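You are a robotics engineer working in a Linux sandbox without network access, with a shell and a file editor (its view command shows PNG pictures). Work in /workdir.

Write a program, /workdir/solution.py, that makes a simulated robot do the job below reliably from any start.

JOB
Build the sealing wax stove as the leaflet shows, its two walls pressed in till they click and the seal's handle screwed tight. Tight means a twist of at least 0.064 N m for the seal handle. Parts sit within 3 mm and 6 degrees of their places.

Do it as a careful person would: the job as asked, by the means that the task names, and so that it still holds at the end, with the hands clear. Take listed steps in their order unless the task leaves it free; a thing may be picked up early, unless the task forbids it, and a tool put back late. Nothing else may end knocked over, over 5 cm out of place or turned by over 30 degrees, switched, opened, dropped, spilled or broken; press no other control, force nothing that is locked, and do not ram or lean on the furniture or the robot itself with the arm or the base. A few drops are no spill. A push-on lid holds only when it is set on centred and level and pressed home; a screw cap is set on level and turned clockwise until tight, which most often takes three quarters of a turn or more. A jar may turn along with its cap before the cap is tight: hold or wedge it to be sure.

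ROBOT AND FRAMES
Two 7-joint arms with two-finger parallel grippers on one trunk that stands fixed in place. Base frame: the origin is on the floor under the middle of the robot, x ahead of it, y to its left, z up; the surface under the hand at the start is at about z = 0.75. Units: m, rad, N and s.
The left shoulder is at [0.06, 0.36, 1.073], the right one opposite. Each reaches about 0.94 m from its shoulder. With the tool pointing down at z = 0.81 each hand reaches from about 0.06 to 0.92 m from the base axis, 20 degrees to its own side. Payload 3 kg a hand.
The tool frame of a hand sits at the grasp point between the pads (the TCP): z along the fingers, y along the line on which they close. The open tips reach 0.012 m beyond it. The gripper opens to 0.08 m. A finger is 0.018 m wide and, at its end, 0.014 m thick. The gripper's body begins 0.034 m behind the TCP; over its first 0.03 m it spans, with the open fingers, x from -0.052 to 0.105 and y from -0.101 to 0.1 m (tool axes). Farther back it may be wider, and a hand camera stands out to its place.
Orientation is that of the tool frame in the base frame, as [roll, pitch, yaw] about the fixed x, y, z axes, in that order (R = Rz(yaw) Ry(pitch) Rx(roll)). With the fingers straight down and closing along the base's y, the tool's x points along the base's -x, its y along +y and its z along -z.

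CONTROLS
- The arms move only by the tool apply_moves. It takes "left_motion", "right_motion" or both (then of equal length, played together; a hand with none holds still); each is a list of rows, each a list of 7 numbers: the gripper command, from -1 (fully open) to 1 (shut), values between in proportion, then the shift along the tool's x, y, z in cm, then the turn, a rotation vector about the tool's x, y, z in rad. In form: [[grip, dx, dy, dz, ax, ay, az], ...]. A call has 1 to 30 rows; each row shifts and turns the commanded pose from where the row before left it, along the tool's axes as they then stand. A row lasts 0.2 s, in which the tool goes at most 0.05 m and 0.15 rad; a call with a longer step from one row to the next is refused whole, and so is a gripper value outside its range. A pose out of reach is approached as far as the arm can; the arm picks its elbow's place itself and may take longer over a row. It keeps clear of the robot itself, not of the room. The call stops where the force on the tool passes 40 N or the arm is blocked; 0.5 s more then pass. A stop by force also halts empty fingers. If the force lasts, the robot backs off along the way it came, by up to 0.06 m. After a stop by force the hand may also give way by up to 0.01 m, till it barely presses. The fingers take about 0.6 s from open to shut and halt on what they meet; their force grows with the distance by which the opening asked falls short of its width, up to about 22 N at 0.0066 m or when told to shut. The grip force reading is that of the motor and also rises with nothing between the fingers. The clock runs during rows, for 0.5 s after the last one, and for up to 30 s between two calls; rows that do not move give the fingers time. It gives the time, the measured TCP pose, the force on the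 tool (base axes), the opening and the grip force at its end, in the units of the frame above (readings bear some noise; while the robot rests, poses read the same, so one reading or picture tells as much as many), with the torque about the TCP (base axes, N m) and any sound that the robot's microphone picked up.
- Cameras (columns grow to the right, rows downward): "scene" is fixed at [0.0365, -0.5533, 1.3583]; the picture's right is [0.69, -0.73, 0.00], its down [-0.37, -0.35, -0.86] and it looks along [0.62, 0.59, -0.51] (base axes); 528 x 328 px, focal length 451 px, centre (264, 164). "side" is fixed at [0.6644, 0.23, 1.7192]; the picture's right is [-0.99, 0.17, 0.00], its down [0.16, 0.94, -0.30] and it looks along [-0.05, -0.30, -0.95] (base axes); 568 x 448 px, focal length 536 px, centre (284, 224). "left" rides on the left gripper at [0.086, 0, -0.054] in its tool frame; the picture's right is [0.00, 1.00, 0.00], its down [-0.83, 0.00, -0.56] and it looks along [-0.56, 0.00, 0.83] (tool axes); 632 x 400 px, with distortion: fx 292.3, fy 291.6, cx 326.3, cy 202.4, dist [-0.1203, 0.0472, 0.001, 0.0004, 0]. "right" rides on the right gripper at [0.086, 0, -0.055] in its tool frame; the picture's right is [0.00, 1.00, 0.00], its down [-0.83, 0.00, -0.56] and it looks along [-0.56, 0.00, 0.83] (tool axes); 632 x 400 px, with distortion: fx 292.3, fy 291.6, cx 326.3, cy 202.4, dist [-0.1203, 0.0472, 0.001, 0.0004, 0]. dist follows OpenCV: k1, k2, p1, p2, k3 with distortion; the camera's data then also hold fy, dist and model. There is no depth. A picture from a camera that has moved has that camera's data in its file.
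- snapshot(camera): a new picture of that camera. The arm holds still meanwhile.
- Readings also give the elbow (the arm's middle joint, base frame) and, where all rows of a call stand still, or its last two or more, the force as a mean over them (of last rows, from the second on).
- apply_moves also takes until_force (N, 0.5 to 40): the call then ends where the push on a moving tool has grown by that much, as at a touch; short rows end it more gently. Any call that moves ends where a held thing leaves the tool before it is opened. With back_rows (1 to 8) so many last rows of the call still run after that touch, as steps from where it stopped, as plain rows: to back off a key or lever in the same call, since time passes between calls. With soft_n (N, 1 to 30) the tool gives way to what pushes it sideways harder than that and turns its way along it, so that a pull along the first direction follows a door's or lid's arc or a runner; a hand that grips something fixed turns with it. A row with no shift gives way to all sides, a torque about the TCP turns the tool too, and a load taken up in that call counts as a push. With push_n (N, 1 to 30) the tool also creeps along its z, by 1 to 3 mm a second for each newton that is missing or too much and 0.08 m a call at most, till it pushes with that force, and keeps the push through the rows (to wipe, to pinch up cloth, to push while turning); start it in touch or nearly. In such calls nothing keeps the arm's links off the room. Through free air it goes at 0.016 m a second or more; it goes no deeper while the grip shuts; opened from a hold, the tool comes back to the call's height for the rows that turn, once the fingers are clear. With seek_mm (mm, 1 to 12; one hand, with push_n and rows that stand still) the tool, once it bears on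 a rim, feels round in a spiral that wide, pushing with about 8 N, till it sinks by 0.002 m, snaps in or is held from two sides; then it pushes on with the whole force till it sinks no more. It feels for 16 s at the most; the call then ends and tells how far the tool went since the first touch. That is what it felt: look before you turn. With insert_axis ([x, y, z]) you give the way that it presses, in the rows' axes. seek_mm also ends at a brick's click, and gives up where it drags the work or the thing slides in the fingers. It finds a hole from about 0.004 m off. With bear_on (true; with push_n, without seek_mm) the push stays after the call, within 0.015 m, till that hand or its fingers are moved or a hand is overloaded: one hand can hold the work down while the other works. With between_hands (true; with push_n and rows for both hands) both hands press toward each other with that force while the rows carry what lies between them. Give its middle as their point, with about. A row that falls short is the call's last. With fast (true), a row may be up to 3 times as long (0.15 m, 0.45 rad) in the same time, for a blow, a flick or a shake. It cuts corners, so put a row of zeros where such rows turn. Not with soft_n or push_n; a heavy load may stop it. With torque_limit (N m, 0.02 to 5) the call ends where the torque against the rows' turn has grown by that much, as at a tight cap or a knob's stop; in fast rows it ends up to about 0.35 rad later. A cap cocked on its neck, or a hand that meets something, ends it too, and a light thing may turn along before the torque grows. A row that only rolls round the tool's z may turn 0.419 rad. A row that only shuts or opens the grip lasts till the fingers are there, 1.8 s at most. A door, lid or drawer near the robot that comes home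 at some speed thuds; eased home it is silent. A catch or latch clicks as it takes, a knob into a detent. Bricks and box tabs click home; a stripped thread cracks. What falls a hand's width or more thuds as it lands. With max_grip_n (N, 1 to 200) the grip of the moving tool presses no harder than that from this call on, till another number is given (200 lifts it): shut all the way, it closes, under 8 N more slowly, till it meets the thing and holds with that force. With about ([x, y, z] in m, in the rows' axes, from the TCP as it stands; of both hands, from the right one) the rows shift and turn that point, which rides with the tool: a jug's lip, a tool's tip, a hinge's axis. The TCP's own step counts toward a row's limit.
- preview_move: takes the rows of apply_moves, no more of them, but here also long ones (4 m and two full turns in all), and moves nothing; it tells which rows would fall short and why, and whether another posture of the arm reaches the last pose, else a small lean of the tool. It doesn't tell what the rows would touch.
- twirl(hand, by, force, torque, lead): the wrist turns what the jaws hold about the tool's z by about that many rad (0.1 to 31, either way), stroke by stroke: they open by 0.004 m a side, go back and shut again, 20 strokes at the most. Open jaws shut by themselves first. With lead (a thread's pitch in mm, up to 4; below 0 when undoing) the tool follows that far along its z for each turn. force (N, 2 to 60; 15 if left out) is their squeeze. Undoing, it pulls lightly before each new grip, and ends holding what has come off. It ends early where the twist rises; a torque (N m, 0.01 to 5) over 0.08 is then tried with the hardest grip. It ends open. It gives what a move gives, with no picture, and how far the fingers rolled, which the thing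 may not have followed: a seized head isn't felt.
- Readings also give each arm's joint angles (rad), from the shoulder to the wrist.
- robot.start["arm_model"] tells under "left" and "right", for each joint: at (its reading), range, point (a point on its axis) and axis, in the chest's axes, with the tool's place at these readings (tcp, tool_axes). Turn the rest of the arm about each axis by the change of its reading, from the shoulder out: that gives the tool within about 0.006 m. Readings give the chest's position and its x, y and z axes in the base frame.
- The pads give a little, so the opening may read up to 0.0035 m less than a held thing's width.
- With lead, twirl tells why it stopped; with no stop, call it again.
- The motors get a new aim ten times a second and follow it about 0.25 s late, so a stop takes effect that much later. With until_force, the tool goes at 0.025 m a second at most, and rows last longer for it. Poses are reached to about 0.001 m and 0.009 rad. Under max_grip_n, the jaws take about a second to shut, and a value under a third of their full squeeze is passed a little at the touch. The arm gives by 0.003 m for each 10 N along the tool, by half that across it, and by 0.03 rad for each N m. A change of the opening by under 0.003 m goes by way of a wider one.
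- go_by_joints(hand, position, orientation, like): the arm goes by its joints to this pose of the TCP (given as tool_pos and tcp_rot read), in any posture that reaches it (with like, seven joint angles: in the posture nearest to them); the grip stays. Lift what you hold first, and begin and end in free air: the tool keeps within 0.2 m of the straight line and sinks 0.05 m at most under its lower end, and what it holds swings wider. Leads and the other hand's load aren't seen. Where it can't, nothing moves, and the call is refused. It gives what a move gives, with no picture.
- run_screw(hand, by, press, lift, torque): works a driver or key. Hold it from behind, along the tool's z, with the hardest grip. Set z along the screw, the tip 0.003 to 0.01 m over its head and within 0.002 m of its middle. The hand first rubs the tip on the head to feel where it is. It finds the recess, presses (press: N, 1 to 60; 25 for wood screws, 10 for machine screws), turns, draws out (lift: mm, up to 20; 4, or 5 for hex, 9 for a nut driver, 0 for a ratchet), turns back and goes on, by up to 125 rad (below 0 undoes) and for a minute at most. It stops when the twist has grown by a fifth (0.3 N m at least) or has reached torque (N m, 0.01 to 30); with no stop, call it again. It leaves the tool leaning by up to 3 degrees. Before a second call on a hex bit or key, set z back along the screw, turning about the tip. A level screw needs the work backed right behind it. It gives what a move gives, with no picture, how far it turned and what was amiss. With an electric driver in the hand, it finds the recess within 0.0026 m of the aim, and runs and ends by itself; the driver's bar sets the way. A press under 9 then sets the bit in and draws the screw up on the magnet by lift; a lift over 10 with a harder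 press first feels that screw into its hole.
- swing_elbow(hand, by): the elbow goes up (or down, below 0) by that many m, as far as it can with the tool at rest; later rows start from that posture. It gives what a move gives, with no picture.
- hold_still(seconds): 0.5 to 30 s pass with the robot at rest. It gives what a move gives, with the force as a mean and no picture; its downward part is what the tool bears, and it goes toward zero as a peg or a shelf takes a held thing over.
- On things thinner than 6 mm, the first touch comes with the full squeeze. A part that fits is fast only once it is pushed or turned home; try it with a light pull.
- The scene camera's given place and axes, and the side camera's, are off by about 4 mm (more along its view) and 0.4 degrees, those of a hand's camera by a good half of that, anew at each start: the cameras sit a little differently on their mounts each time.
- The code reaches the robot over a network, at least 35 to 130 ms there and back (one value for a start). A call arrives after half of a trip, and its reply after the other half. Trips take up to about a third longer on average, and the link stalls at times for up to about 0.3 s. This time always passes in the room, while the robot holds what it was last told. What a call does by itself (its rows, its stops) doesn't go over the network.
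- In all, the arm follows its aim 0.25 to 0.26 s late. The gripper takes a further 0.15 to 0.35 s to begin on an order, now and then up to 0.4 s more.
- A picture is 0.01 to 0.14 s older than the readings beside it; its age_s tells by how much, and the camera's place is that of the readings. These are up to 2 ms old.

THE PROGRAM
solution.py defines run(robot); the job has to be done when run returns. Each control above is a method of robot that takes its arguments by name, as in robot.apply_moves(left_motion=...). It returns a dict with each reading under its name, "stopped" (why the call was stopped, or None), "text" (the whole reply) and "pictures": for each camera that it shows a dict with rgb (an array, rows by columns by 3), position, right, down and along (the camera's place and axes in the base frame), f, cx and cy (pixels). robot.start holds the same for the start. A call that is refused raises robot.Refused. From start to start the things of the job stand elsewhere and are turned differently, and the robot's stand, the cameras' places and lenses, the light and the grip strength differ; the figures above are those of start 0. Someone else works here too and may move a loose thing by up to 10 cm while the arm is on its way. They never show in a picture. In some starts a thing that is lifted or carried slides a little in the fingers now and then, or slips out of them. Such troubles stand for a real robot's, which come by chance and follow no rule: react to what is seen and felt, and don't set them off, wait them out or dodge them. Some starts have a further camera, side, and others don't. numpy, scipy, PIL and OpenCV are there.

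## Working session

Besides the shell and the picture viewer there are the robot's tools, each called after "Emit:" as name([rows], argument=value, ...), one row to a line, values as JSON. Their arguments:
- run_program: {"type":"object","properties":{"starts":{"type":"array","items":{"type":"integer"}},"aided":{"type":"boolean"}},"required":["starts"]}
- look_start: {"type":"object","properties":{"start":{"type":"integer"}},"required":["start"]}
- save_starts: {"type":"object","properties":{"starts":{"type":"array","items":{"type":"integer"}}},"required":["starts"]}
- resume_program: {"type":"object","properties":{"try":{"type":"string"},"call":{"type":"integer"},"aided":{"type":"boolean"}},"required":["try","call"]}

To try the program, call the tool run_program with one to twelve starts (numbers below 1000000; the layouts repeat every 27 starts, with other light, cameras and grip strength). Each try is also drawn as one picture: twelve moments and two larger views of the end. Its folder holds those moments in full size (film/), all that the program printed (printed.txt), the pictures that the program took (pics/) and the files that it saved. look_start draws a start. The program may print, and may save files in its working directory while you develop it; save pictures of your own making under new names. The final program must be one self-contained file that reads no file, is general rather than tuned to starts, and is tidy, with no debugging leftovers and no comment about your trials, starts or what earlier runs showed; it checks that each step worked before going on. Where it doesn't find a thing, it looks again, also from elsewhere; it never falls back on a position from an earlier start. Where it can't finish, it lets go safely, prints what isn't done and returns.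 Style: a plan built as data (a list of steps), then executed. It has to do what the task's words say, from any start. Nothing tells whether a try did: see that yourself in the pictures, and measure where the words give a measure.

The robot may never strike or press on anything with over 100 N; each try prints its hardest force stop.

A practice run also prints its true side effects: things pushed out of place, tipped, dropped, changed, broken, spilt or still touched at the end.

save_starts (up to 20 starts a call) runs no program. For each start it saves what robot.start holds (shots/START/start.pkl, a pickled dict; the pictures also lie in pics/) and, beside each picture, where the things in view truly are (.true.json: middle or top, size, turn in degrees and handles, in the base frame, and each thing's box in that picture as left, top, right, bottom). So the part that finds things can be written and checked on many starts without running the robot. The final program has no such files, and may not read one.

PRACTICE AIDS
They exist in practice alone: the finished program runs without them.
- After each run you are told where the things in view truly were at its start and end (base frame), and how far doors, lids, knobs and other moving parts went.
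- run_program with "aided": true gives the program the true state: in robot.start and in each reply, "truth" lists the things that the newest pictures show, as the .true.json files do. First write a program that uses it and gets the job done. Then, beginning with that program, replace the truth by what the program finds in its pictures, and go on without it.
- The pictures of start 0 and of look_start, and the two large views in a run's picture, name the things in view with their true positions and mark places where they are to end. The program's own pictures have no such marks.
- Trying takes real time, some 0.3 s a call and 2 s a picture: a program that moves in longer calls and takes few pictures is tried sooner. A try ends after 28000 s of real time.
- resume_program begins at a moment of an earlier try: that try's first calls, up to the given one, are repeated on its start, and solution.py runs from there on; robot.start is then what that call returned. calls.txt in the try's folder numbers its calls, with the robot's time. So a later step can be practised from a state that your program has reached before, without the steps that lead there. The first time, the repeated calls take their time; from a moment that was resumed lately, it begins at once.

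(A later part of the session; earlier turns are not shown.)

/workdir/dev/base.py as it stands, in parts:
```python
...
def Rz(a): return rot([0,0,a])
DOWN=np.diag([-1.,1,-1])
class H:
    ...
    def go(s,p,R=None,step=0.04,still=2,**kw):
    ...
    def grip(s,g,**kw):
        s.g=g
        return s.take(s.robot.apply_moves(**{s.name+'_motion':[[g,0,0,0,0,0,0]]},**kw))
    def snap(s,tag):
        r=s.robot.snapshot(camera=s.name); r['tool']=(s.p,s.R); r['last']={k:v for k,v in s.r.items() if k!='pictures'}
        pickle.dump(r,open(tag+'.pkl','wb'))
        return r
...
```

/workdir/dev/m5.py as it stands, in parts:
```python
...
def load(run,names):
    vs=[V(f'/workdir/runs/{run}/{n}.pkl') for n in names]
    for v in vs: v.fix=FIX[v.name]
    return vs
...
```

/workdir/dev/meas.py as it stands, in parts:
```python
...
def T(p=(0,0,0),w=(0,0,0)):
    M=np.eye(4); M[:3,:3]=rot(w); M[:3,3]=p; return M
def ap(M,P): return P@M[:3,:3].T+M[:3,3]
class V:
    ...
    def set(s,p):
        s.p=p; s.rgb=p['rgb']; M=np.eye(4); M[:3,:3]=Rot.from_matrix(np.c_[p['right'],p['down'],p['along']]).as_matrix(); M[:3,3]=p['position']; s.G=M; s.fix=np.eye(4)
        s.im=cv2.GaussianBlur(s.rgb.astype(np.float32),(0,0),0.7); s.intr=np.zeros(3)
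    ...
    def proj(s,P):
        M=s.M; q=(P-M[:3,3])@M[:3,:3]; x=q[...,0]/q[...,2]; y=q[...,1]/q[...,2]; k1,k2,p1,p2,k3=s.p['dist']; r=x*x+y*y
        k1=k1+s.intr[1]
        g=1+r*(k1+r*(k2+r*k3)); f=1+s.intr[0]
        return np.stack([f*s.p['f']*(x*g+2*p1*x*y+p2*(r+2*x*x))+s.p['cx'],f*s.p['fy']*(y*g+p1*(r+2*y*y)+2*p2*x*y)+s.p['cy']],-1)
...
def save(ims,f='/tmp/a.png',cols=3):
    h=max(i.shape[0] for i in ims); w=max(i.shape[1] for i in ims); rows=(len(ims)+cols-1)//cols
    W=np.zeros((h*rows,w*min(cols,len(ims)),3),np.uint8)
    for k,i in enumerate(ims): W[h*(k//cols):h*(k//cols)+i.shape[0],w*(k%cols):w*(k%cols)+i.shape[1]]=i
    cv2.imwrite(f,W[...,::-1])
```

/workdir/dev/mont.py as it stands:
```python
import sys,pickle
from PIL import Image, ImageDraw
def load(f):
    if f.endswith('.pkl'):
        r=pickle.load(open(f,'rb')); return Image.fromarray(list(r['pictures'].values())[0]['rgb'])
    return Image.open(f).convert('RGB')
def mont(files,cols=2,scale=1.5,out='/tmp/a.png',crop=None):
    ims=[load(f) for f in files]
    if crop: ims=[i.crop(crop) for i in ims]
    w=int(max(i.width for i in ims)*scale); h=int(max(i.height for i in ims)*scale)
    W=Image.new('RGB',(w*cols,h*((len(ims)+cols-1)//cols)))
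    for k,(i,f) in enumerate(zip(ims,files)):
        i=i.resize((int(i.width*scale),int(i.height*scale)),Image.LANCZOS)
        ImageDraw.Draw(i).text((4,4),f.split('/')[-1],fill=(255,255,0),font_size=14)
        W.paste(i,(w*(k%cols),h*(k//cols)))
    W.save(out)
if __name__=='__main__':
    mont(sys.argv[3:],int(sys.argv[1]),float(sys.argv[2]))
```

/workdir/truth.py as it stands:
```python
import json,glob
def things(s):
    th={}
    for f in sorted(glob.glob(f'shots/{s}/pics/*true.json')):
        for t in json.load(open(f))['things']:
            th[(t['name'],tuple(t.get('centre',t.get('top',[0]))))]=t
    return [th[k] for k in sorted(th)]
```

View /tmp/a.png

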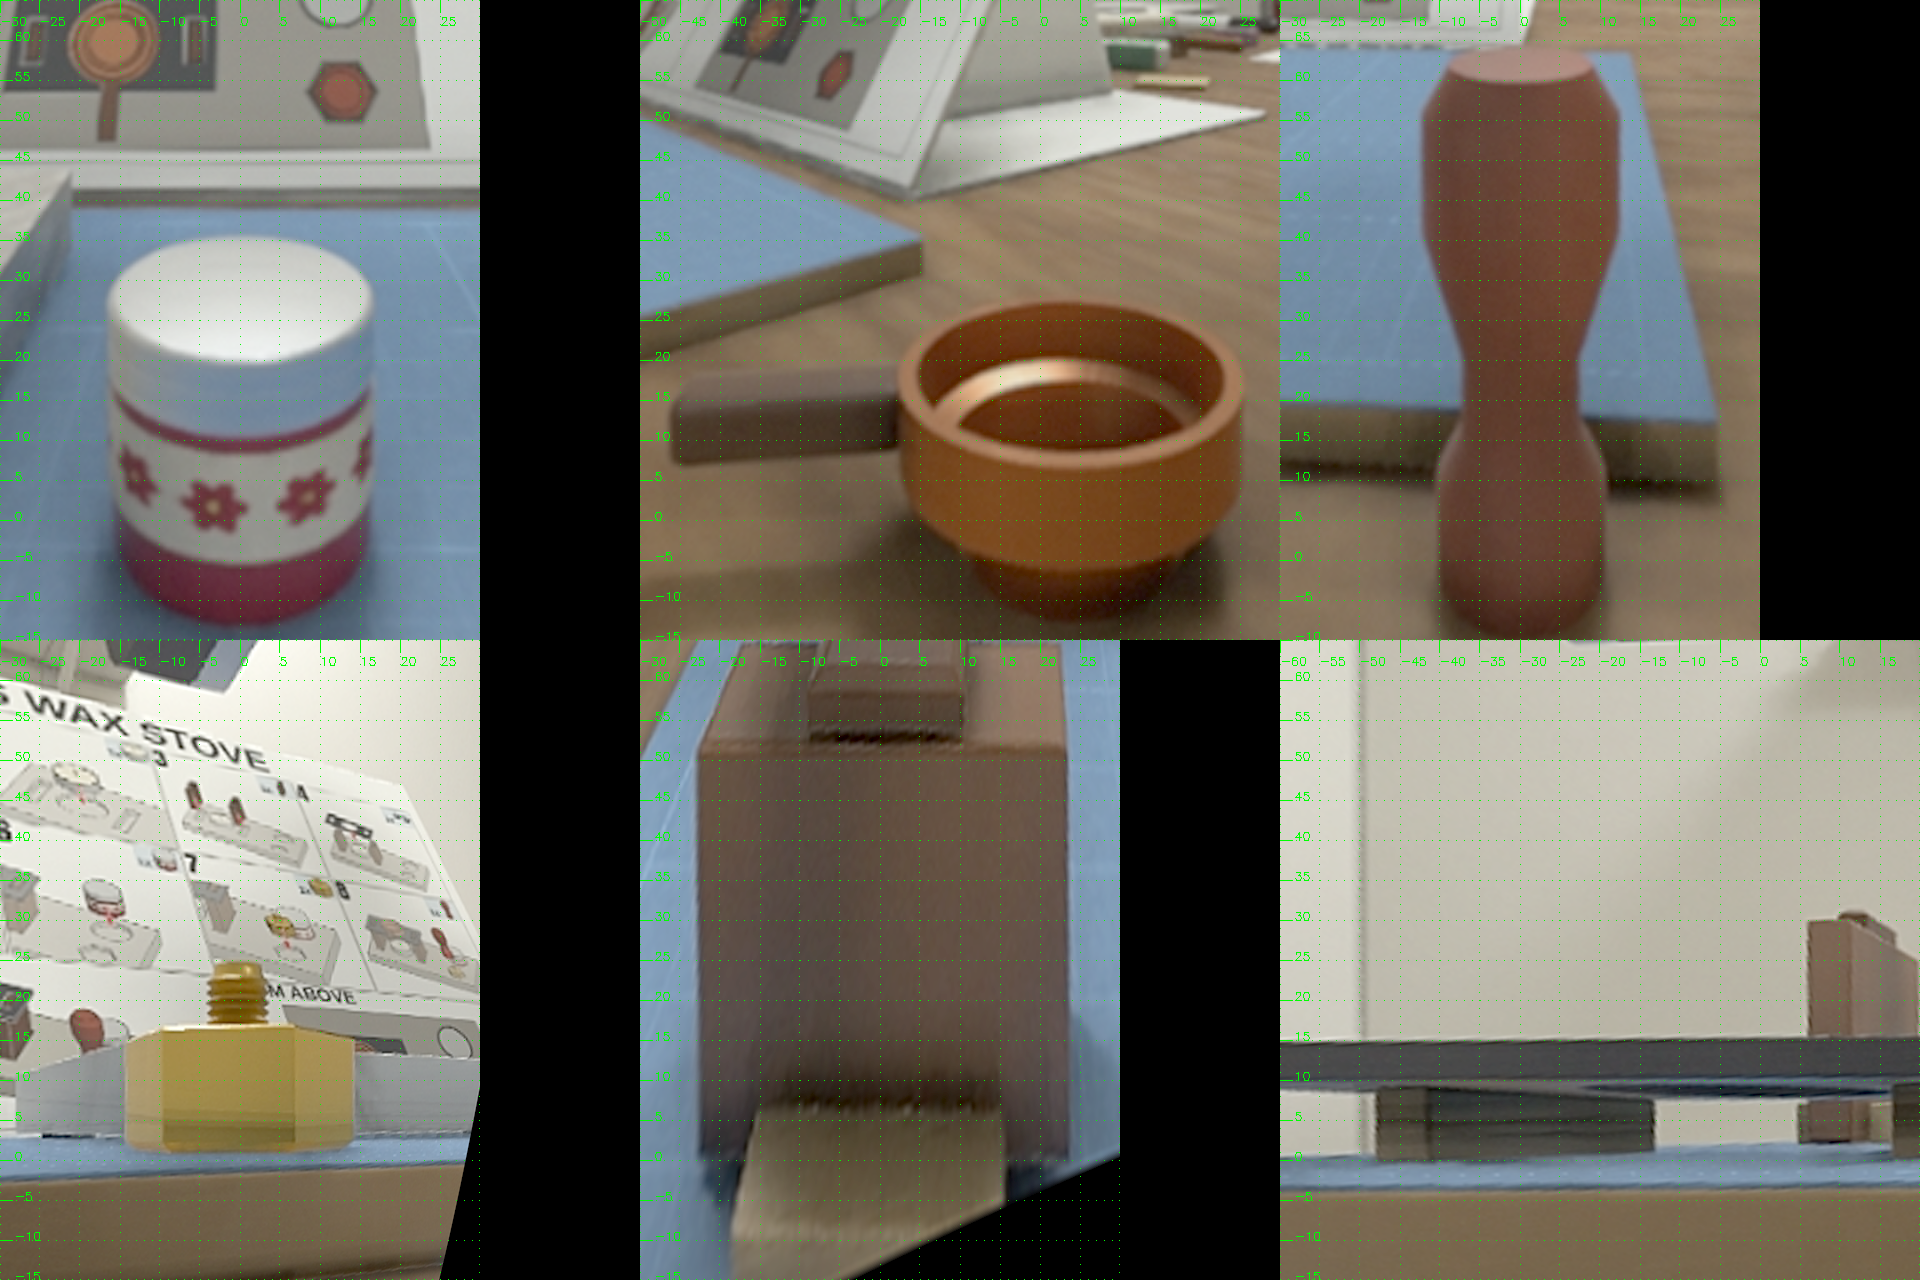

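```bash
cd /workdir/dev
cat > m7.py <<'E'
from meas import *
import sys; sys.path.insert(0,'/workdir'); import os; os.chdir('/workdir')
from truth import things
np.set_printoptions(precision=2,suppress=True,linewidth=200)
def lc(c): c=np.array(c,float)+6; return np.stack([np.log(c[...,0]/c[...,1]),np.log(c[...,2]/c[...,1])],-1)
ims=[]
for s in range(27):
    st=pickle.load(open(f'shots/{s}/start.pkl','rb')); th={t['name']:t for t in things(s)}
    b=th['blue project board']; B=T(b['centre'][:2]+[0.7585],[0,0,np.radians(b['yaw'])])
    for cam in ('right',):
        v=V.__new__(V); v.set(st['pictures'][cam])
        def col(P):
            uv=v.proj(P); ok=(uv[:,0]>2)&(uv[:,0]<629)&(uv[:,1]>2)&(uv[:,1]<275)
            if ok.sum()==0: return np.full(3,np.nan)
            return np.median(v.rgb[uv[ok,1].round().astype(int),uv[ok,0].round().astype(int)],0)
        g=np.random.uniform(-1,1,(500,3))
        blue=col(ap(B,g*[0.28,0.11,0])); wood=col(ap(B,g*[0.08,0.1,0]+[0.37,0,-0.008])); sl=th['stone slab']
        white=col(ap(T(sl['centre'][:2]+[0.778],[0,0,np.radians(sl['yaw'])]),g*[0.09,0.045,0]))
        o=f'{s:2d} f{v.p["f"]:.0f} blue {blue} {lc(blue)} wood {lc(wood)-lc(blue)} slab {lc(white)-lc(blue)}'
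        for n in ('tea light','wax bead pot','six-sided seal head','melting pan','seal handle'):
            t=th[n]; P=np.array(t['centre'])+g*0.006+[0,0,{'tea light':0.008,'wax bead pot':0.014,'seal handle':0.02}.get(n,0)]
            o+=f' {n.split()[-1]} {lc(col(P))-lc(blue)}'
        print(o)
        if s<12: ims.append(v.rgb[:300])
save(ims,cols=3)
E
python3 m7.py
```

```text
 0 f292 blue [ 83. 108. 134.] [-0.25  0.21] wood [ 0.58 -0.57] slab [ 0.31 -0.29] light [ 0.31 -0.33] pot [ 0.25 -0.22] head [ 0.55 -1.2 ] pan [ 1.22 -1.24] handle [ 0.95 -0.49]
 1 f292 blue [ 80. 107. 140.] [-0.27  0.26] wood [ 0.58 -0.61] slab [ 0.31 -0.32] light [nan nan] pot [ 0.29 -0.27] head [ 0.55 -1.22] pan [ 0.73 -0.62] handle [ 0.66 -0.36]
 2 f292 blue [ 68.  93. 113.] [-0.29  0.18] wood [ 0.57 -0.6 ] slab [ 0.31 -0.29] light [nan nan] pot [ 0.31 -0.29] head [nan nan] pan [ 0.9  -0.82] handle [ 0.69 -0.34]
 3 f292 blue [ 70.  92. 117.] [-0.25  0.23] wood [ 0.58 -0.6 ] slab [ 0.31 -0.29] light [ 0.32 -0.33] pot [ 0.3  -0.26] head [nan nan] pan [ 1.31 -1.33] handle [nan nan]
 4 f292 blue [ 92. 120. 150.] [-0.25  0.21] wood [ 0.58 -0.6 ] slab [ 0.31 -0.3 ] light [nan nan] pot [nan nan] head [nan nan] pan [ 0.44 -0.47] handle [nan nan]
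 5 f292 blue [ 77.  99. 127.] [-0.24  0.24] wood [ 0.54 -0.59] slab [ 0.29 -0.31] light [ 0.29 -0.35] pot [ 0.24 -0.26] head [ 0.48 -1.14] pan [ 0.41 -0.54] handle [ 0.82 -0.46]
 6 f292 blue [ 73.  96. 126.] [-0.26  0.26] wood [ 0.59 -0.58] slab [ 0.32 -0.3 ] light [ 0.31 -0.32] pot [nan nan] head [ 0.49 -1.08] pan [ 0.8  -0.71] handle [ 0.97 -0.54]
 7 f292 blue [ 90. 113. 141.] [-0.21  0.21] wood [ 0.57 -0.58] slab [ 0.29 -0.31] light [ 0.29 -0.35] pot [ 0.21 -0.21] head [ 0.52 -1.17] pan [ 0.3  -0.35] handle [ 0.89 -0.49]
 8 f292 blue [ 74. 100. 129.] [-0.28  0.24] wood [ 0.58 -0.58] slab [ 0.31 -0.31] light [ 0.31 -0.33] pot [nan nan] head [nan nan] pan [ 0.74 -0.69] handle [ 0.69 -0.35]
 9 f292 blue [ 82. 111. 143.] [-0.28  0.24] wood [ 0.57 -0.59] slab [ 0.31 -0.32] light [ 0.32 -0.36] pot [ 0.31 -0.32] head [ 0.34 -0.83] pan [ 0.71 -0.68] handle [ 0.64 -0.36]
10 f292 blue [ 69.   92.  119.5] [-0.27  0.25] wood [ 0.56 -0.6 ] slab [ 0.29 -0.31] light [ 0.29 -0.35] pot [ 0.4  -0.32] head [ 0.55 -1.27] pan [ 0.8  -0.81] handle [ 0.65 -0.34]
11 f292 blue [102. 131. 163.] [-0.24  0.21] wood [ 0.58 -0.58] slab [ 0.31 -0.31] light [ 0.27 -0.34] pot [ 0.32 -0.31] head [ 0.56 -1.25] pan [ 0.5  -0.52] handle [ 0.62 -0.33]
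12 f292 blue [ 74. 100. 128.] [-0.28  0.23] wood [ 0.6 -0.6] slab [ 0.32 -0.31] light [ 0.32 -0.36] pot [nan nan] head [ 0.54 -1.17] pan [ 0.83 -0.75] handle [ 0.8  -0.36]
13 f292 blue [ 78. 104. 132.] [-0.27  0.23] wood [ 0.58 -0.6 ] slab [ 0.31 -0.31] light [nan nan] pot [ 0.29 -0.28] head [nan nan] pan [nan nan] handle [nan nan]
14 f292 blue [ 76.  99. 124.] [-0.25  0.21] wood [ 0.57 -0.61] slab [ 0.32 -0.31] light [ 0.31 -0.35] pot [ 0.29 -0.27] head [nan nan] pan [ 0.81 -0.77] handle [ 0.62 -0.35]
15 f292 blue [ 79. 109. 139.] [-0.3   0.23] wood [ 0.58 -0.58] slab [ 0.32 -0.3 ] light [ 0.32 -0.35] pot [nan nan] head [nan nan] pan [ 0.84 -0.68] handle [nan nan]
16 f292 blue [ 95. 127. 163.] [-0.28  0.24] wood [ 0.58 -0.56] slab [ 0.3  -0.29] light [ 0.3  -0.32] pot [ 0.28 -0.24] head [ 0.55 -1.15] pan [ 1.16 -1.17] handle [ 0.71 -0.37]
17 f292 blue [ 98.5 124.  152. ] [-0.22  0.2 ] wood [ 0.56 -0.57] slab [ 0.3 -0.3] light [nan nan] pot [ 0.22 -0.2 ] head [nan nan] pan [ 1.15 -1.24] handle [ 0.78 -0.41]
18 f292 blue [ 84. 111. 143.] [-0.26  0.24] wood [ 0.58 -0.59] slab [ 0.29 -0.29] light [ 0.3  -0.34] pot [ 0.45 -0.29] head [ 0.53 -1.18] pan [ 0.76 -0.75] handle [ 0.87 -0.42]
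19 f292 blue [ 85. 106. 132.] [-0.21  0.21] wood [ 0.56 -0.59] slab [ 0.3 -0.3] light [nan nan] pot [ 0.28 -0.27] head [ 0.45 -1.04] pan [ 0.32 -0.38] handle [ 0.77 -0.4 ]
20 f292 blue [ 85. 121. 161.] [-0.33  0.27] wood [ 0.57 -0.55] slab [ 0.31 -0.29] light [ 0.32 -0.34] pot [ 0.29 -0.25] head [ 0.5  -1.09] pan [ 0.83 -0.79] handle [ 0.92 -0.39]
21 f292 blue [ 71.  97. 131.] [-0.29  0.29] wood [ 0.59 -0.62] slab [ 0.31 -0.31] light [ 0.32 -0.35] pot [ 0.3 -0.3] head [ 0.39 -0.95] pan [ 0.69 -0.61] handle [ 0.82 -0.44]
22 f292 blue [ 63. 101. 147.] [-0.44  0.36] wood [ 0.57 -0.58] slab [ 0.32 -0.32] light [ 0.32 -0.36] pot [ 0.3 -0.3] head [ 0.52 -1.07] pan [ 0.45 -0.42] handle [ 0.66 -0.34]
23 f292 blue [ 85. 119. 158.] [-0.32  0.27] wood [ 0.59 -0.61] slab [ 0.31 -0.31] light [ 0.31 -0.35] pot [ 0.3  -0.28] head [ 0.55 -1.19] pan [ 1.07 -1.07] handle [ 0.77 -0.5 ]
24 f292 blue [ 70. 102. 142.] [-0.35  0.32] wood [ 0.58 -0.6 ] slab [ 0.32 -0.32] light [ 0.33 -0.36] pot [ 0.32 -0.31] head [ 0.55 -1.17] pan [ 0.76 -0.68] handle [ 0.83 -0.44]
25 f292 blue [ 80. 111. 143.] [-0.31  0.24] wood [ 0.59 -0.62] slab [ 0.31 -0.31] light [ 0.32 -0.35] pot [ 0.3  -0.24] head [ 0.56 -1.25] pan [ 0.78 -0.76] handle [ 0.86 -0.43]
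26 f292 blue [101.5 133.  164. ] [-0.26  0.2 ] wood [ 0.57 -0.58] slab [ 0.3  -0.31] light [ 0.26 -0.32] pot [ 0.26 -0.2 ] head [ 0.26 -0.83] pan [ 0.75 -0.8 ] handle [ 0.79 -0.41]
```

View /tmp/a.png

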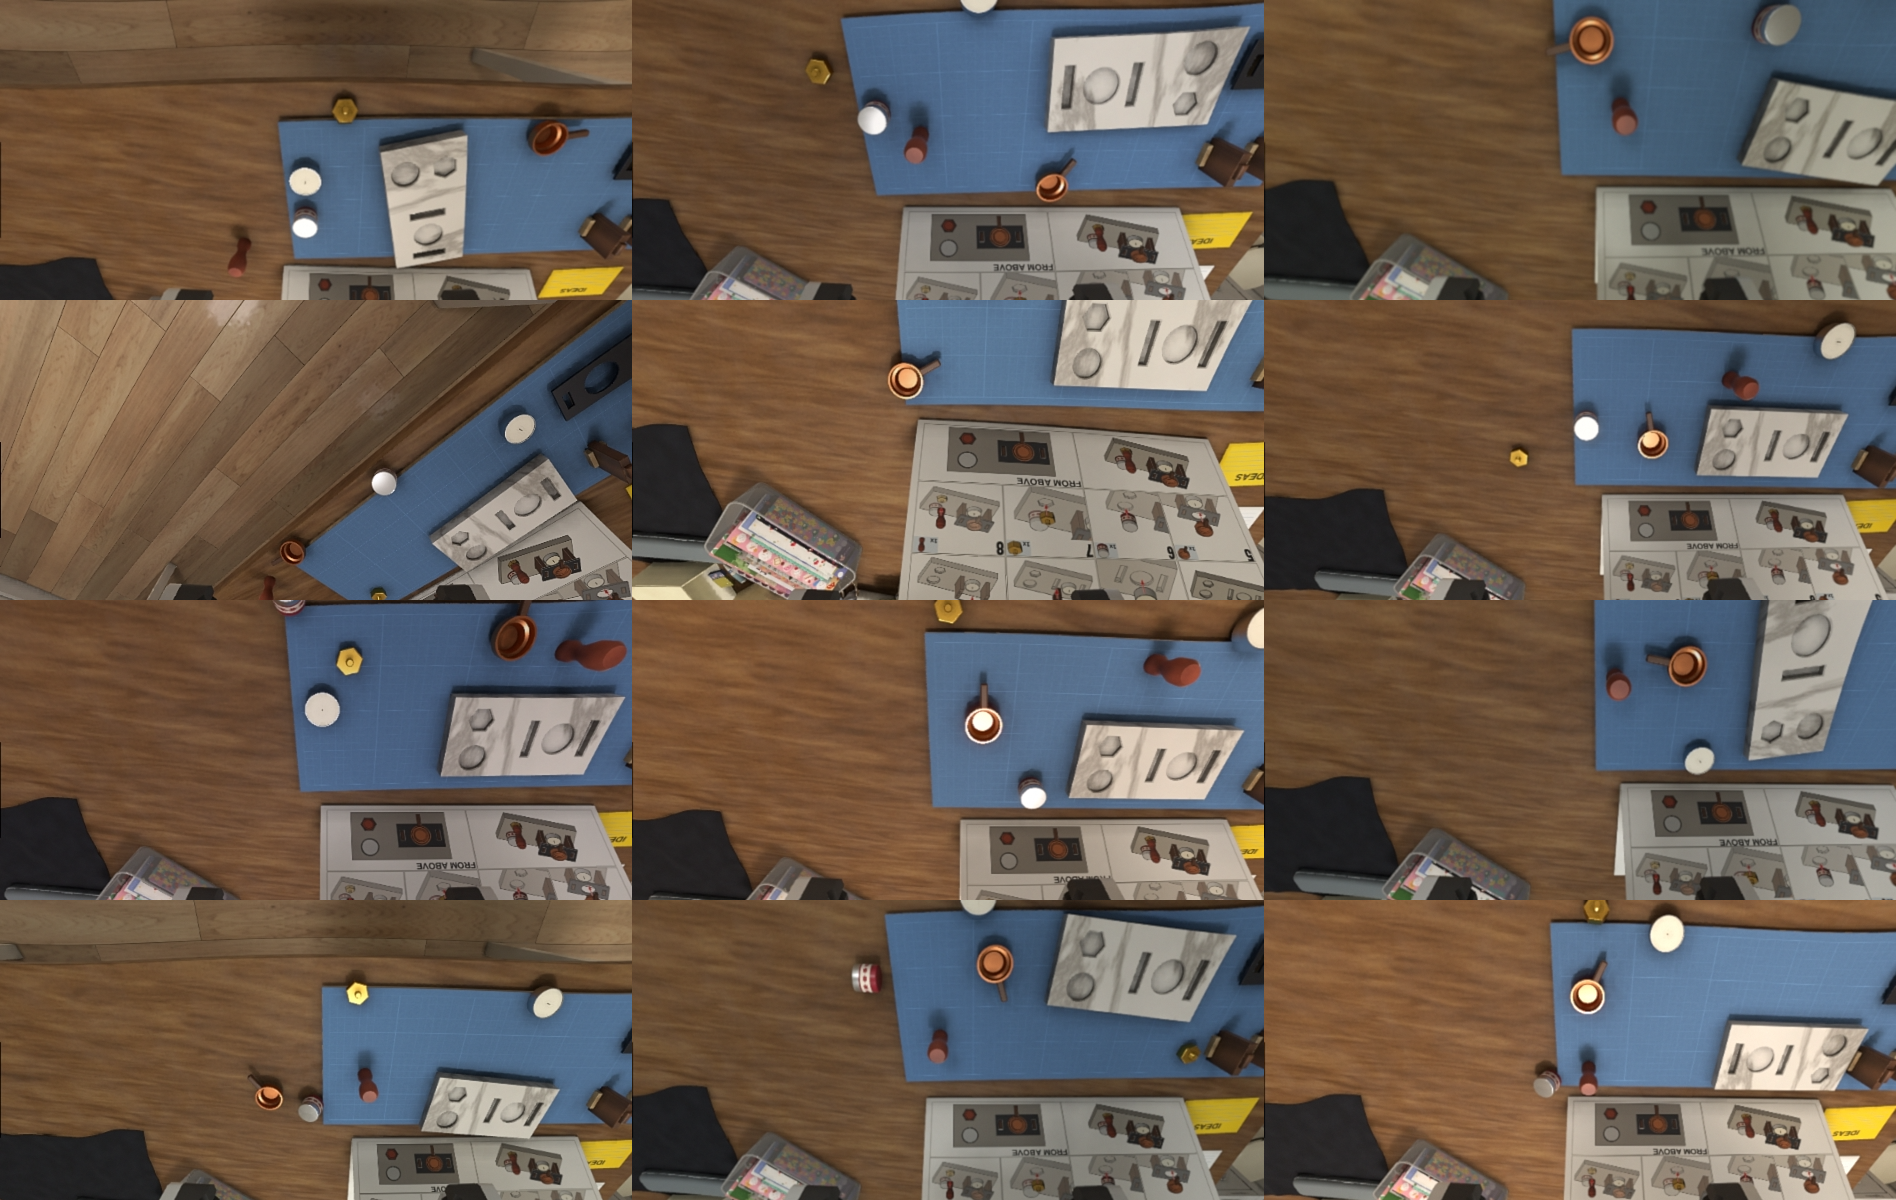

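```bash
cd /workdir
cat dev/base.py > solution.py; cat >> solution.py <<'E'
def extra(r):
    print('   >>',[l for l in r['text'].split('\n') if not l.startswith(('left_','right_','chest','clock','left joints','right joints'))])
def tr(r,n):
    print('   truth',[(t['centre'],t['yaw'],t['tilt'],t['foot_top_z']) for t in r.get('truth',[]) if t['name'] in (n,'stone slab')])
def G(w): return 1-w/0.04
def run(robot):
    R=H(robot,'right'); L=H(robot,'left')
    YS=-1.578
    def S(x,y): return (np.array([0.5836,-0.0661,0])+Rz(YS)@[x,y,0])[:2]
    def pick(h,name,xy,z,yaw,w,**kw):
        Q=Rz(yaw)@DOWN; h.g=G(w+0.02)
        h.go([*xy,0.9],Q); h.go([*xy,z+0.03],Q); h.snap(name+'_pre'); h.go([*xy,z],Q,step=0.01); h.snap(name+'_at')
        r=h.grip(1,**kw); print('grip',name,r[h.name+'_gripper_width'],r[h.name+'_gripper_force'],r[h.name+'_force'],h.p); extra(r); h.snap(name+'_shut')
        r=h.go([*xy,0.9],Q,step=0.02); print(r[h.name+'_gripper_width']); h.snap(name+'_up')
    def place(h,name,xy,z,yaw,w,force=4,full=''):
        Q=Rz(yaw)@DOWN
        h.go([*xy,0.9],Q); h.go([*xy,z],Q); h.go([*xy,z],Q); h.snap(name+'_over')
        r=h.go([*xy,z-0.025],Q,step=0.002,still=0,until_force=force); extra(r); print('z',h.p)
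        tr(h.snap(name+'_in'),full)
    def leave(h,name,w,full):
        r=h.grip(G(w+0.008)); extra(r); h.go([h.p[0],h.p[1],0.9],step=0.02); tr(h.snap(name+'_after'),full)
    L.go([0.5,0.3,1.0],DOWN)
    pick(R,'light',(0.4897,-0.1253),0.7785,0,0.038); place(R,'light',S(-0.042,0),0.803,0,0.038,full='tea light'); leave(R,'light',0.038,'tea light')
    R.go([0.5,-0.35,1.0],DOWN)
    y0=YS+math.pi/2
    for k,(xy,sx) in enumerate((((0.611,0.1085),-0.005),((0.6115,0.1685),-0.079))):
        pick(L,'wall%d'%k,xy,0.8045,y0,0.01); place(L,'wall%d'%k,S(sx,0),0.829,y0,0.01,full='side wall')
        for i in range(12):
            r=L.go(L.p-[0,0,0.001],step=0.001); extra(r)
            if abs(r['left_force'][2])>25: break
        tr(L.snap('wall%d_pressed'%k),'side wall')
        leave(L,'wall%d'%k,0.01,'side wall')
    pick(L,'hob',(0.5008,0.1397),0.7735,y0-math.pi/2,0.05); place(L,'hob',S(-0.042,0),0.838,y0-math.pi/2,0.05,full='hob plate'); leave(L,'hob',0.05,'hob plate')
    L.go([0.5,0.3,1.0],DOWN)
E
```

```text
(no output)
```

Emit:
run_program(starts=[25], aided=true)

```text
start 25: the program ran to its end; ended at 130 s after 101 calls; force stops 0; side effects: none; picture: runs/008_start25/film.png
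truly, at the start (base frame, m): stone slab middle [0.584, -0.066, 0.769], turned -91.0 degrees; tea light middle [0.489, -0.125, 0.767], turned -175.0 degrees; hob plate middle [0.501, 0.139, 0.769], turned -91.0 degrees; melting pan middle [0.614, -0.421, 0.76], turned -127.0 degrees; wax bead pot middle [0.556, -0.202, 0.773], turned 62.0 degrees; six-sided seal head middle [0.481, 0.038, 0.77], turned 116.0 degrees; side wall middle [0.612, 0.168, 0.788], turned -91.0 degrees; side wall middle [0.611, 0.108, 0.788], turned -91.0 degrees; seal handle middle [0.427, -0.318, 0.781], turned -164.0 degrees; blue project board middle [0.554, -0.066, 0.759], turned -91.0 degrees; index card middle [0.74, 0.19, 0.751], turned -87.0 degrees; wax stove leaflet middle [0.785, -0.09, 0.883], turned -90.0 degrees; index card middle [0.86, 0.19, 0.751], turned -90.0 degrees
truly, at the end (base frame, m): stone slab middle [0.584, -0.066, 0.769], turned -91.0 degrees; tea light middle [0.585, -0.024, 0.781], turned -175.0 degrees; hob plate middle [0.585, -0.025, 0.824], turned -91.0 degrees; melting pan middle [0.614, -0.421, 0.76], turned -127.0 degrees; wax bead pot middle [0.556, -0.202, 0.773], turned 62.0 degrees; six-sided seal head middle [0.481, 0.038, 0.77], turned 116.0 degrees; side wall middle [0.585, 0.013, 0.799], turned -91.0 degrees; side wall middle [0.584, -0.062, 0.799], turned -91.0 degrees; seal handle middle [0.427, -0.318, 0.781], turned -164.0 degrees; index card middle [0.74, 0.19, 0.751], turned -87.0 degrees; blue project board middle [0.554, -0.066, 0.759], turned -91.0 degrees; wax stove leaflet middle [0.785, -0.09, 0.883], turned -90.0 degrees
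truly, parts that move: print key slides from 0 (shut) to 2 (open) mm: -0 at the start, -0 to -0 on the way, -0 at the end; printer power switch slides from 0 (shut) to 12 (open) mm: 0 at the start, 0 to 0 on the way, 0 at the end

   truth [([0.584, -0.066, 0.769], -91.0, 0, [0.759, 0.778]), ([0.585, 0.013, 0.799], -90.0, 0, [0.77, 0.828]), ([0.584, -0.061, 0.799], -91.0, 0, [0.77, 0.828])]
   >> ['heard: pop']
l [0.5847 0.0127 0.9   ] err [ 0.3  0.6 -6.2] [ 2. -0.  0.] None 103.5 [-0.3, -0.1, 0.7] [ 0.46  0.46  0.13  1.91 -0.09  0.77  0.64]
   truth [([0.584, -0.066, 0.769], -91.0, 0, [0.759, 0.778]), ([0.586, 0.013, 0.798], -90.0, 0, [0.769, 0.827]), ([0.584, -0.061, 0.799], -91.0, 0, [0.77, 0.828])]
l [0.5008 0.1397 0.9   ] err [ 0.5 -0.2  1.3] [ 2.  2. -6.] None 107.2 [-0.7, -0.2, 0.1] [ 0.1   0.13  0.36  2.42 -0.08  0.61 -1.06]
l [0.5008 0.1397 0.8035] err [-0.3  0.7  0.1] [-4.  1.  3.] None 108.8 [0.4, 0.2, 0.8] [ 0.16  0.38  0.27  2.41 -0.26  0.38 -0.93]
l [0.5008 0.1397 0.7735] err [ 0.2 -1.3 -0.6] [3. 4. 2.] None 110.8 [0.1, -0.1, -0.3] [ 0.2   0.47  0.22  2.37 -0.31  0.33 -0.88]
grip hob 0.0493 27.1 [-0.2, -0.3, 0.4] [0.5011 0.1384 0.773 ]
   >> []
l [0.5008 0.1397 0.9   ] err [-0.3 -0.2 -0.3] [ 3.  4. -2.] None 115.4 [-0.2, -0.2, -0.3] [ 0.09  0.13  0.37  2.42 -0.09  0.61 -1.05]
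0.0493
l [ 0.5839 -0.0241  0.9   ] err [1.1 0.3 0.8] [-0. -7.  2.] None 117.7 [-0.6, -0.2, -0.6] [ 0.31  0.53  0.36  1.82 -0.25  0.83 -0.79]
l [ 0.5839 -0.0241  0.838 ] err [-0.4 -0.6  0.2] [-5.  2.  3.] None 119.1 [0.2, -0.1, -0.1] [ 0.33  0.65  0.33  1.82 -0.29  0.73 -0.76]
l [ 0.5839 -0.0241  0.838 ] err [-0.3 -0.3 -0.2] [ 2.  1. -2.] None 120.5 [0.0, -0.7, -1.0] [ 0.33  0.65  0.32  1.81 -0.3   0.73 -0.76]
l [ 0.5839 -0.0241  0.813 ] err [ 0.1  0.  19.2] [ 3.  1. -2.] stopped in row 6 (left hand): the force on the tool changed by as much as was asked; the commanded pose now lies on the row's line, as far along as the tool got 122.5 [0.6, 0.3, -0.9] [ 0.34  0.66  0.32  1.81 -0.3   0.72 -0.76]
   >> ['heard: pop', "stopped in row 6 (left hand): the force on the tool changed by as much as was asked; the commanded pose now lies on the row's line, as far along as the tool got"]
z [ 0.584  -0.0241  0.8322]
   truth [([0.584, -0.066, 0.769], -91.0, 0, [0.759, 0.778]), ([0.584, -0.023, 0.828], -91.0, 0, [0.826, 0.83])]
   >> ['heard: snap']
l [ 0.5835 -0.0234  0.9   ] err [-1.  -0.7  0.1] [0. 0. 0.] None 125.8 [-0.4, 0.7, -0.4] [ 0.3   0.53  0.36  1.82 -0.25  0.84 -0.79]
   truth [([0.584, -0.066, 0.769], -91.0, 0, [0.759, 0.778]), ([0.585, -0.025, 0.824], -91.0, 0, [0.822, 0.826])]
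l [0.5 0.3 1. ] err [0.1 1.6 0.4] [-2. -0.  4.] None 129.4 [0.1, -0.6, 0.5] [ 0.02 -0.22  0.11  2.51  0.03  0.85  0.11]
```

```bash
cd /workdir; grep -v '>> \[\]' runs/008_start25/printed.txt | sed -E 's/ \[[-0-9. ]+\]$//' | cut -c1-260
```

```text
l [0.5 0.3 1. ] err [-0.3 -0.3 -0.2] [-1.  0. -1.] None 2.3 [0.6, 0.4, -0.7]
r [ 0.4897 -0.1253  0.9   ] err [ 0.1 -0.4 -0.4] [-1.  0. -1.] None 4.1 [-0.4, 1.0, -0.1]
r [ 0.4897 -0.1253  0.8085] err [0.2 0.1 0.9] [-1.  0. -1.] None 5.8 [-0.2, -0.4, 0.3]
r [ 0.4897 -0.1253  0.7785] err [ 0.4 -0.1 -0.4] [-1.  0. -1.] None 7.9 [0.0, -1.0, -0.4]
grip light 0.0368 26.9 [0.1, -1.0, 0.5]
r [ 0.4897 -0.1253  0.9   ] err [-1.1 -0.4 -0.1] [-1.  0. -1.] None 12.5 [0.6, 0.2, -0.3]
0.0368
r [ 0.5839 -0.0241  0.9   ] err [ 0.5 -0.8 -0.6] [-1.  0. -1.] None 14.6 [-0.5, 0.2, 0.1]
r [ 0.5839 -0.0241  0.803 ] err [-1.   1.5  0.1] [-1.  0. -1.] None 16.2 [-0.7, -0.3, -0.7]
r [ 0.5839 -0.0241  0.803 ] err [0.7 0.5 0.1] [-1.  0. -1.] None 17.5 [-0.4, -0.6, 0.4]
r [ 0.5839 -0.0241  0.778 ] err [ 1.   0.2 17.3] [-1.  0. -1.] stopped in row 7 (right hand): the force on the tool changed by as much as was asked; the commanded pose now lies on the row's line, as far along as the tool got 19.7 [1.4, -0.8, -0.6]
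   >> ["stopped in row 7 (right hand): the force on the tool changed by as much as was asked; the commanded pose now lies on the row's line, as far along as the tool got"]
z
   truth [([0.584, -0.066, 0.769], -91.0, 0, [0.759, 0.778]), ([0.584, -0.024, 0.784], -175.0, 0, [0.776, 0.792])]
r [ 0.5841 -0.0234  0.9   ] err [ 0.3 -0.6 -0.2] [0. 0. 0.] None 23.4 [0.1, 0.0, -0.3]
   truth [([0.584, -0.066, 0.769], -91.0, 0, [0.759, 0.778]), ([0.584, -0.024, 0.781], -175.0, 0, [0.773, 0.789])]
r [ 0.5  -0.35  1.  ] err [-1.1 -0.4 -1.7] [ 2. -2.  2.] None 26.5 [-0.7, -0.1, -0.1]
l [0.611  0.1085 0.9   ] err [0.4 0.  0.6] [ 2. -0.  4.] None 28.9 [0.3, -0.3, 0.3]
l [0.611  0.1085 0.8345] err [-0.2 -0.6 -0.5] [-6.  0. -5.] None 30.4 [0.7, 0.2, 0.1]
l [0.611  0.1085 0.8045] err [0.5 0.8 0.5] [4. 4. 4.] None 32.3 [-0.6, 0.6, 0.5]
grip wall0 0.0095 26.9 [0.3, -0.5, 0.5]
l [0.611  0.1085 0.9   ] err [-0.4  1.   0.2] [ 2. -2. -3.] None 36.0 [-0.8, 0.3, -0.7]
0.0095
l [ 0.5836 -0.0611  0.9   ] err [-0.6 -1.  -1.3] [-4. -3. -1.] None 38.2 [0.5, -0.5, 0.6]
l [ 0.5836 -0.0611  0.829 ] err [0.9 0.  0.2] [ 4. -0.  7.] None 39.7 [-0.3, 0.3, 0.5]
l [ 0.5836 -0.0611  0.829 ] err [ 0.1 -0.6  0.4] [ 4. -0. -1.] None 40.9 [-0.3, 0.3, -1.3]
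l [ 0.5836 -0.0611  0.804 ] err [ 0.7 -0.5 17.8] [ 0. -3. -3.] stopped in row 6 (left hand): the force on the tool changed by as much as was asked; the commanded pose now lies on the row's line, as far along as the tool got 43.1 [0.7, -1.0, -0.3]
   >> ["stopped in row 6 (left hand): the force on the tool changed by as much as was asked; the commanded pose now lies on the row's line, as far along as the tool got"]
z
   truth [([0.584, -0.066, 0.769], -91.0, 0, [0.759, 0.778]), ([0.612, 0.168, 0.788], -91.0, 0, [0.759, 0.817]), ([0.583, -0.062, 0.805], -91.0, 0, [0.776, 0.834])]
l [ 0.5843 -0.0616  0.8208] err [-0.3  0.6  0.4] [-2.  0. -0.] None 44.7 [0.3, 0.2, -0.5]
l [ 0.584  -0.061   0.8202] err [ 0.1 -0.1 -0.3] [ 2. -0.  0.] None 46.2 [-0.6, -0.9, 0.3]
l [ 0.5841 -0.0611  0.8189] err [0.1 0.  0.1] [0. 0. 0.] None 47.7 [-0.1, -0.2, 0.6]
l [ 0.5842 -0.0611  0.818 ] err [0.  0.  1.1] [0. 0. 0.] None 49.2 [-0.4, 0.0, -0.2]
l [ 0.5842 -0.0611  0.8181] err [-0.2  0.1 -0.3] [0. 0. 0.] None 50.6 [0.2, -0.4, 0.1]
l [ 0.584  -0.061   0.8168] err [ 0.2 -0.2  0.2] [0. 0. 0.] None 52.1 [0.1, 0.2, -1.0]
l [ 0.5842 -0.0612  0.816 ] err [-0.2 -0.2  0.6] [-4. -4. -0.] None 53.5 [2.1, -1.0, 1.7]
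l [ 0.584  -0.0614  0.8156] err [0.5 0.1 0.1] [4. 7. 0.] None 55.0 [3.7, -0.9, 2.5]
   >> ['heard: snap']
l [ 0.5845 -0.0613  0.8147] err [-0.1  0.   1. ] [-2.  0. -0.] None 56.5 [4.9, -1.6, 4.5]
l [ 0.5844 -0.0613  0.8147] err [0. 0. 1.] [-0. -2.  0.] None 58.0 [3.1, 0.3, 5.6]
l [ 0.5844 -0.0613  0.8147] err [0. 0. 1.] [ 2. -0.  0.] None 59.4 [-2.4, 1.8, 9.0]
l [ 0.5844 -0.0613  0.8147] err [0. 0. 1.] [-2. -1. -0.] None 60.9 [2.8, 1.1, 9.7]
   truth [([0.584, -0.066, 0.769], -91.0, 0, [0.759, 0.778]), ([0.611, 0.168, 0.788], -91.0, 0, [0.759, 0.817]), ([0.584, -0.061, 0.799], -91.0, 0, [0.77, 0.828])]
l [ 0.5844 -0.0613  0.9   ] err [-0.6  0.6 -5.1] [0. 0. 0.] None 64.8 [-0.9, -0.2, 0.2]
   truth [([0.584, -0.066, 0.769], -91.0, 0, [0.759, 0.778]), ([0.611, 0.168, 0.788], -91.0, 0, [0.759, 0.817]), ([0.584, -0.061, 0.799], -91.0, 0, [0.77, 0.828])]
l [0.6115 0.1685 0.9   ] err [ 0.4 -0.6 -0.4] [-2. -2. -3.] None 67.3 [-0.3, -0.6, -0.4]
l [0.6115 0.1685 0.8345] err [ 0.  -0.2  0.3] [2. 9. 6.] None 68.7 [-0.4, 0.4, 0.1]
l [0.6115 0.1685 0.8045] err [-1.   0.1 -0.4] [-2. -2. -3.] None 70.8 [0.0, -0.2, -0.1]
grip wall1 0.0095 27.1 [0.2, -0.5, 0.2]
l [0.6115 0.1685 0.9   ] err [-0.7  0.5  0.2] [-2. -2. -3.] None 74.7 [0.3, 0.5, -0.3]
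0.0095
l [0.5842 0.0129 0.9   ] err [ 1.6 -0.6 -0.2] [-2. -2.  6.] None 76.7 [-0.4, 0.2, -0.3]
l [0.5842 0.0129 0.829 ] err [-0.8  0.4 -0.8] [ 0.  2. -3.] None 78.2 [-0.4, -0.2, -0.2]
l [0.5842 0.0129 0.829 ] err [0.4 0.2 0.3] [-1.  2.  6.] None 79.5 [0.5, -0.8, -0.2]
l [0.5842 0.0129 0.804 ] err [ 0.   0.3 17.5] [-1.  2.  6.] stopped in row 7 (left hand): the force on the tool changed by as much as was asked; the commanded pose now lies on the row's line, as far along as the tool got 81.7 [1.0, 0.5, 0.7]
   >> ["stopped in row 7 (left hand): the force on the tool changed by as much as was asked; the commanded pose now lies on the row's line, as far along as the tool got"]
z
   truth [([0.584, -0.066, 0.769], -91.0, 0, [0.759, 0.778]), ([0.585, 0.013, 0.805], -90.0, 0, [0.776, 0.835]), ([0.584, -0.061, 0.799], -91.0, 0, [0.77, 0.828])]
l [0.5842 0.0132 0.8205] err [-0.1 -0.1  0.9] [0. 0. 0.] None 83.3 [-1.1, 0.6, 2.8]
l [0.5841 0.0131 0.8204] err [-0.2 -0.2  0.7] [-0. -2. -0.] None 84.8 [-1.9, 0.1, 4.6]
l [0.5839 0.0129 0.8201] err [ 0.1 -0.2 -1.6] [ 2. -2. -2.] None 86.3 [-2.2, -1.1, 0.1]
l [0.584  0.0127 0.8175] err [0.  0.  0.3] [0. 0. 0.] None 87.8 [-3.3, -0.6, 1.1]
l [0.584  0.0127 0.8168] err [0.2 0.2 0.4] [0. 0. 0.] None 89.3 [-3.3, 0.1, 1.6]
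l [0.5842 0.0129 0.8162] err [-0.2 -0.1  0.4] [0. 0. 0.] None 90.7 [-3.7, -0.6, 1.5]
l [0.584  0.0128 0.8156] err [ 0.2 -0.2  0.2] [0. 0. 0.] None 92.2 [-3.6, 0.5, 2.1]
l [0.5842 0.0126 0.8148] err [ 0.1 -0.1  0.9] [ 2. -0.  0.] None 93.6 [-4.1, -0.6, 3.0]
l [0.5843 0.0125 0.8147] err [0.1 0.2 0.2] [-2. -1. -0.] None 95.1 [-4.5, 1.3, 5.3]
   >> ['heard: snap']
l [0.5844 0.0127 0.8139] err [0. 0. 1.] [-0. -2. -2.] None 96.6 [-5.6, 0.0, 5.9]
l [0.5844 0.0127 0.8139] err [ 0.  -0.1  0.9] [ 0. -0.  2.] None 98.1 [-3.1, 1.6, 8.2]
l [0.5844 0.0126 0.8138] err [0.1 0.  1. ] [0. 0. 0.] None 99.6 [-5.8, 2.9, 9.4]
   truth [([0.584, -0.066, 0.769], -91.0, 0, [0.759, 0.778]), ([0.585, 0.013, 0.799], -90.0, 0, [0.77, 0.828]), ([0.584, -0.061, 0.799], -91.0, 0, [0.77, 0.828])]
   >> ['heard: pop']
l [0.5847 0.0127 0.9   ] err [ 0.3  0.6 -6.2] [ 2. -0.  0.] None 103.5 [-0.3, -0.1, 0.7]
   truth [([0.584, -0.066, 0.769], -91.0, 0, [0.759, 0.778]), ([0.586, 0.013, 0.798], -90.0, 0, [0.769, 0.827]), ([0.584, -0.061, 0.799], -91.0, 0, [0.77, 0.828])]
l [0.5008 0.1397 0.9   ] err [ 0.5 -0.2  1.3] [ 2.  2. -6.] None 107.2 [-0.7, -0.2, 0.1]
l [0.5008 0.1397 0.8035] err [-0.3  0.7  0.1] [-4.  1.  3.] None 108.8 [0.4, 0.2, 0.8]
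l [0.5008 0.1397 0.7735] err [ 0.2 -1.3 -0.6] [3. 4. 2.] None 110.8 [0.1, -0.1, -0.3]
grip hob 0.0493 27.1 [-0.2, -0.3, 0.4]
l [0.5008 0.1397 0.9   ] err [-0.3 -0.2 -0.3] [ 3.  4. -2.] None 115.4 [-0.2, -0.2, -0.3]
0.0493
l [ 0.5839 -0.0241  0.9   ] err [1.1 0.3 0.8] [-0. -7.  2.] None 117.7 [-0.6, -0.2, -0.6]
l [ 0.5839 -0.0241  0.838 ] err [-0.4 -0.6  0.2] [-5.  2.  3.] None 119.1 [0.2, -0.1, -0.1]
l [ 0.5839 -0.0241  0.838 ] err [-0.3 -0.3 -0.2] [ 2.  1. -2.] None 120.5 [0.0, -0.7, -1.0]
l [ 0.5839 -0.0241  0.813 ] err [ 0.1  0.  19.2] [ 3.  1. -2.] stopped in row 6 (left hand): the force on the tool changed by as much as was asked; the commanded pose now lies on the row's line, as far along as the tool got 122.5 [0.6, 0.3, -0.9]
   >> ['heard: pop', "stopped in row 6 (left hand): the force on the tool changed by as much as was asked; the commanded pose now lies on the row's line, as far along as the tool got"]
z
   truth [([0.584, -0.066, 0.769], -91.0, 0, [0.759, 0.778]), ([0.584, -0.023, 0.828], -91.0, 0, [0.826, 0.83])]
   >> ['heard: snap']
l [ 0.5835 -0.0234  0.9   ] err [-1.  -0.7  0.1] [0. 0. 0.] None 125.8 [-0.4, 0.7, -0.4]
   truth [([0.584, -0.066, 0.769], -91.0, 0, [0.759, 0.778]), ([0.585, -0.025, 0.824], -91.0, 0, [0.822, 0.826])]
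l [0.5 0.3 1. ] err [0.1 1.6 0.4] [-2. -0.  4.] None 129.4 [0.1, -0.6, 0.5]
```

```bash
cd /workdir; python3 - <<'E'
import sys; sys.path.insert(0,'dev')
from mont import mont
d='runs/008_start25/'
mont([d+f'{n}.pkl' for n in ('light_pre','light_over','light_after','wall0_pre','wall0_over','wall1_pressed','wall1_after','hob_shut','hob_over','hob_in','hob_after')],3,1.0,'/tmp/a.png')
E
cat runs/008_start25/calls.txt | sed -n '66,101p' | tr '\n' ';'
```

```text
66 81.8 s snapshot;67 83.3 s apply_moves;68 84.8 s apply_moves;69 86.3 s apply_moves;70 87.8 s apply_moves;71 89.3 s apply_moves;72 90.7 s apply_moves;73 92.2 s apply_moves;74 93.6 s apply_moves;75 95.1 s apply_moves;76 96.6 s apply_moves;77 98.1 s apply_moves;78 99.6 s apply_moves;79 99.7 s snapshot;80 101.4 s apply_moves;81 103.5 s apply_moves;82 103.6 s snapshot;83 107.2 s apply_moves;84 108.8 s apply_moves;85 109.0 s snapshot;86 110.8 s apply_moves;87 111.0 s snapshot;88 112.8 s apply_moves;89 112.9 s snapshot;90 115.4 s apply_moves;91 115.6 s snapshot;92 117.7 s apply_moves;93 119.1 s apply_moves;94 120.5 s apply_moves;95 120.7 s snapshot;96 122.5 s apply_moves;97 122.7 s snapshot;98 123.9 s apply_moves;99 125.8 s apply_moves;100 126.0 s snapshot;101 129.4 s apply_moves;
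```

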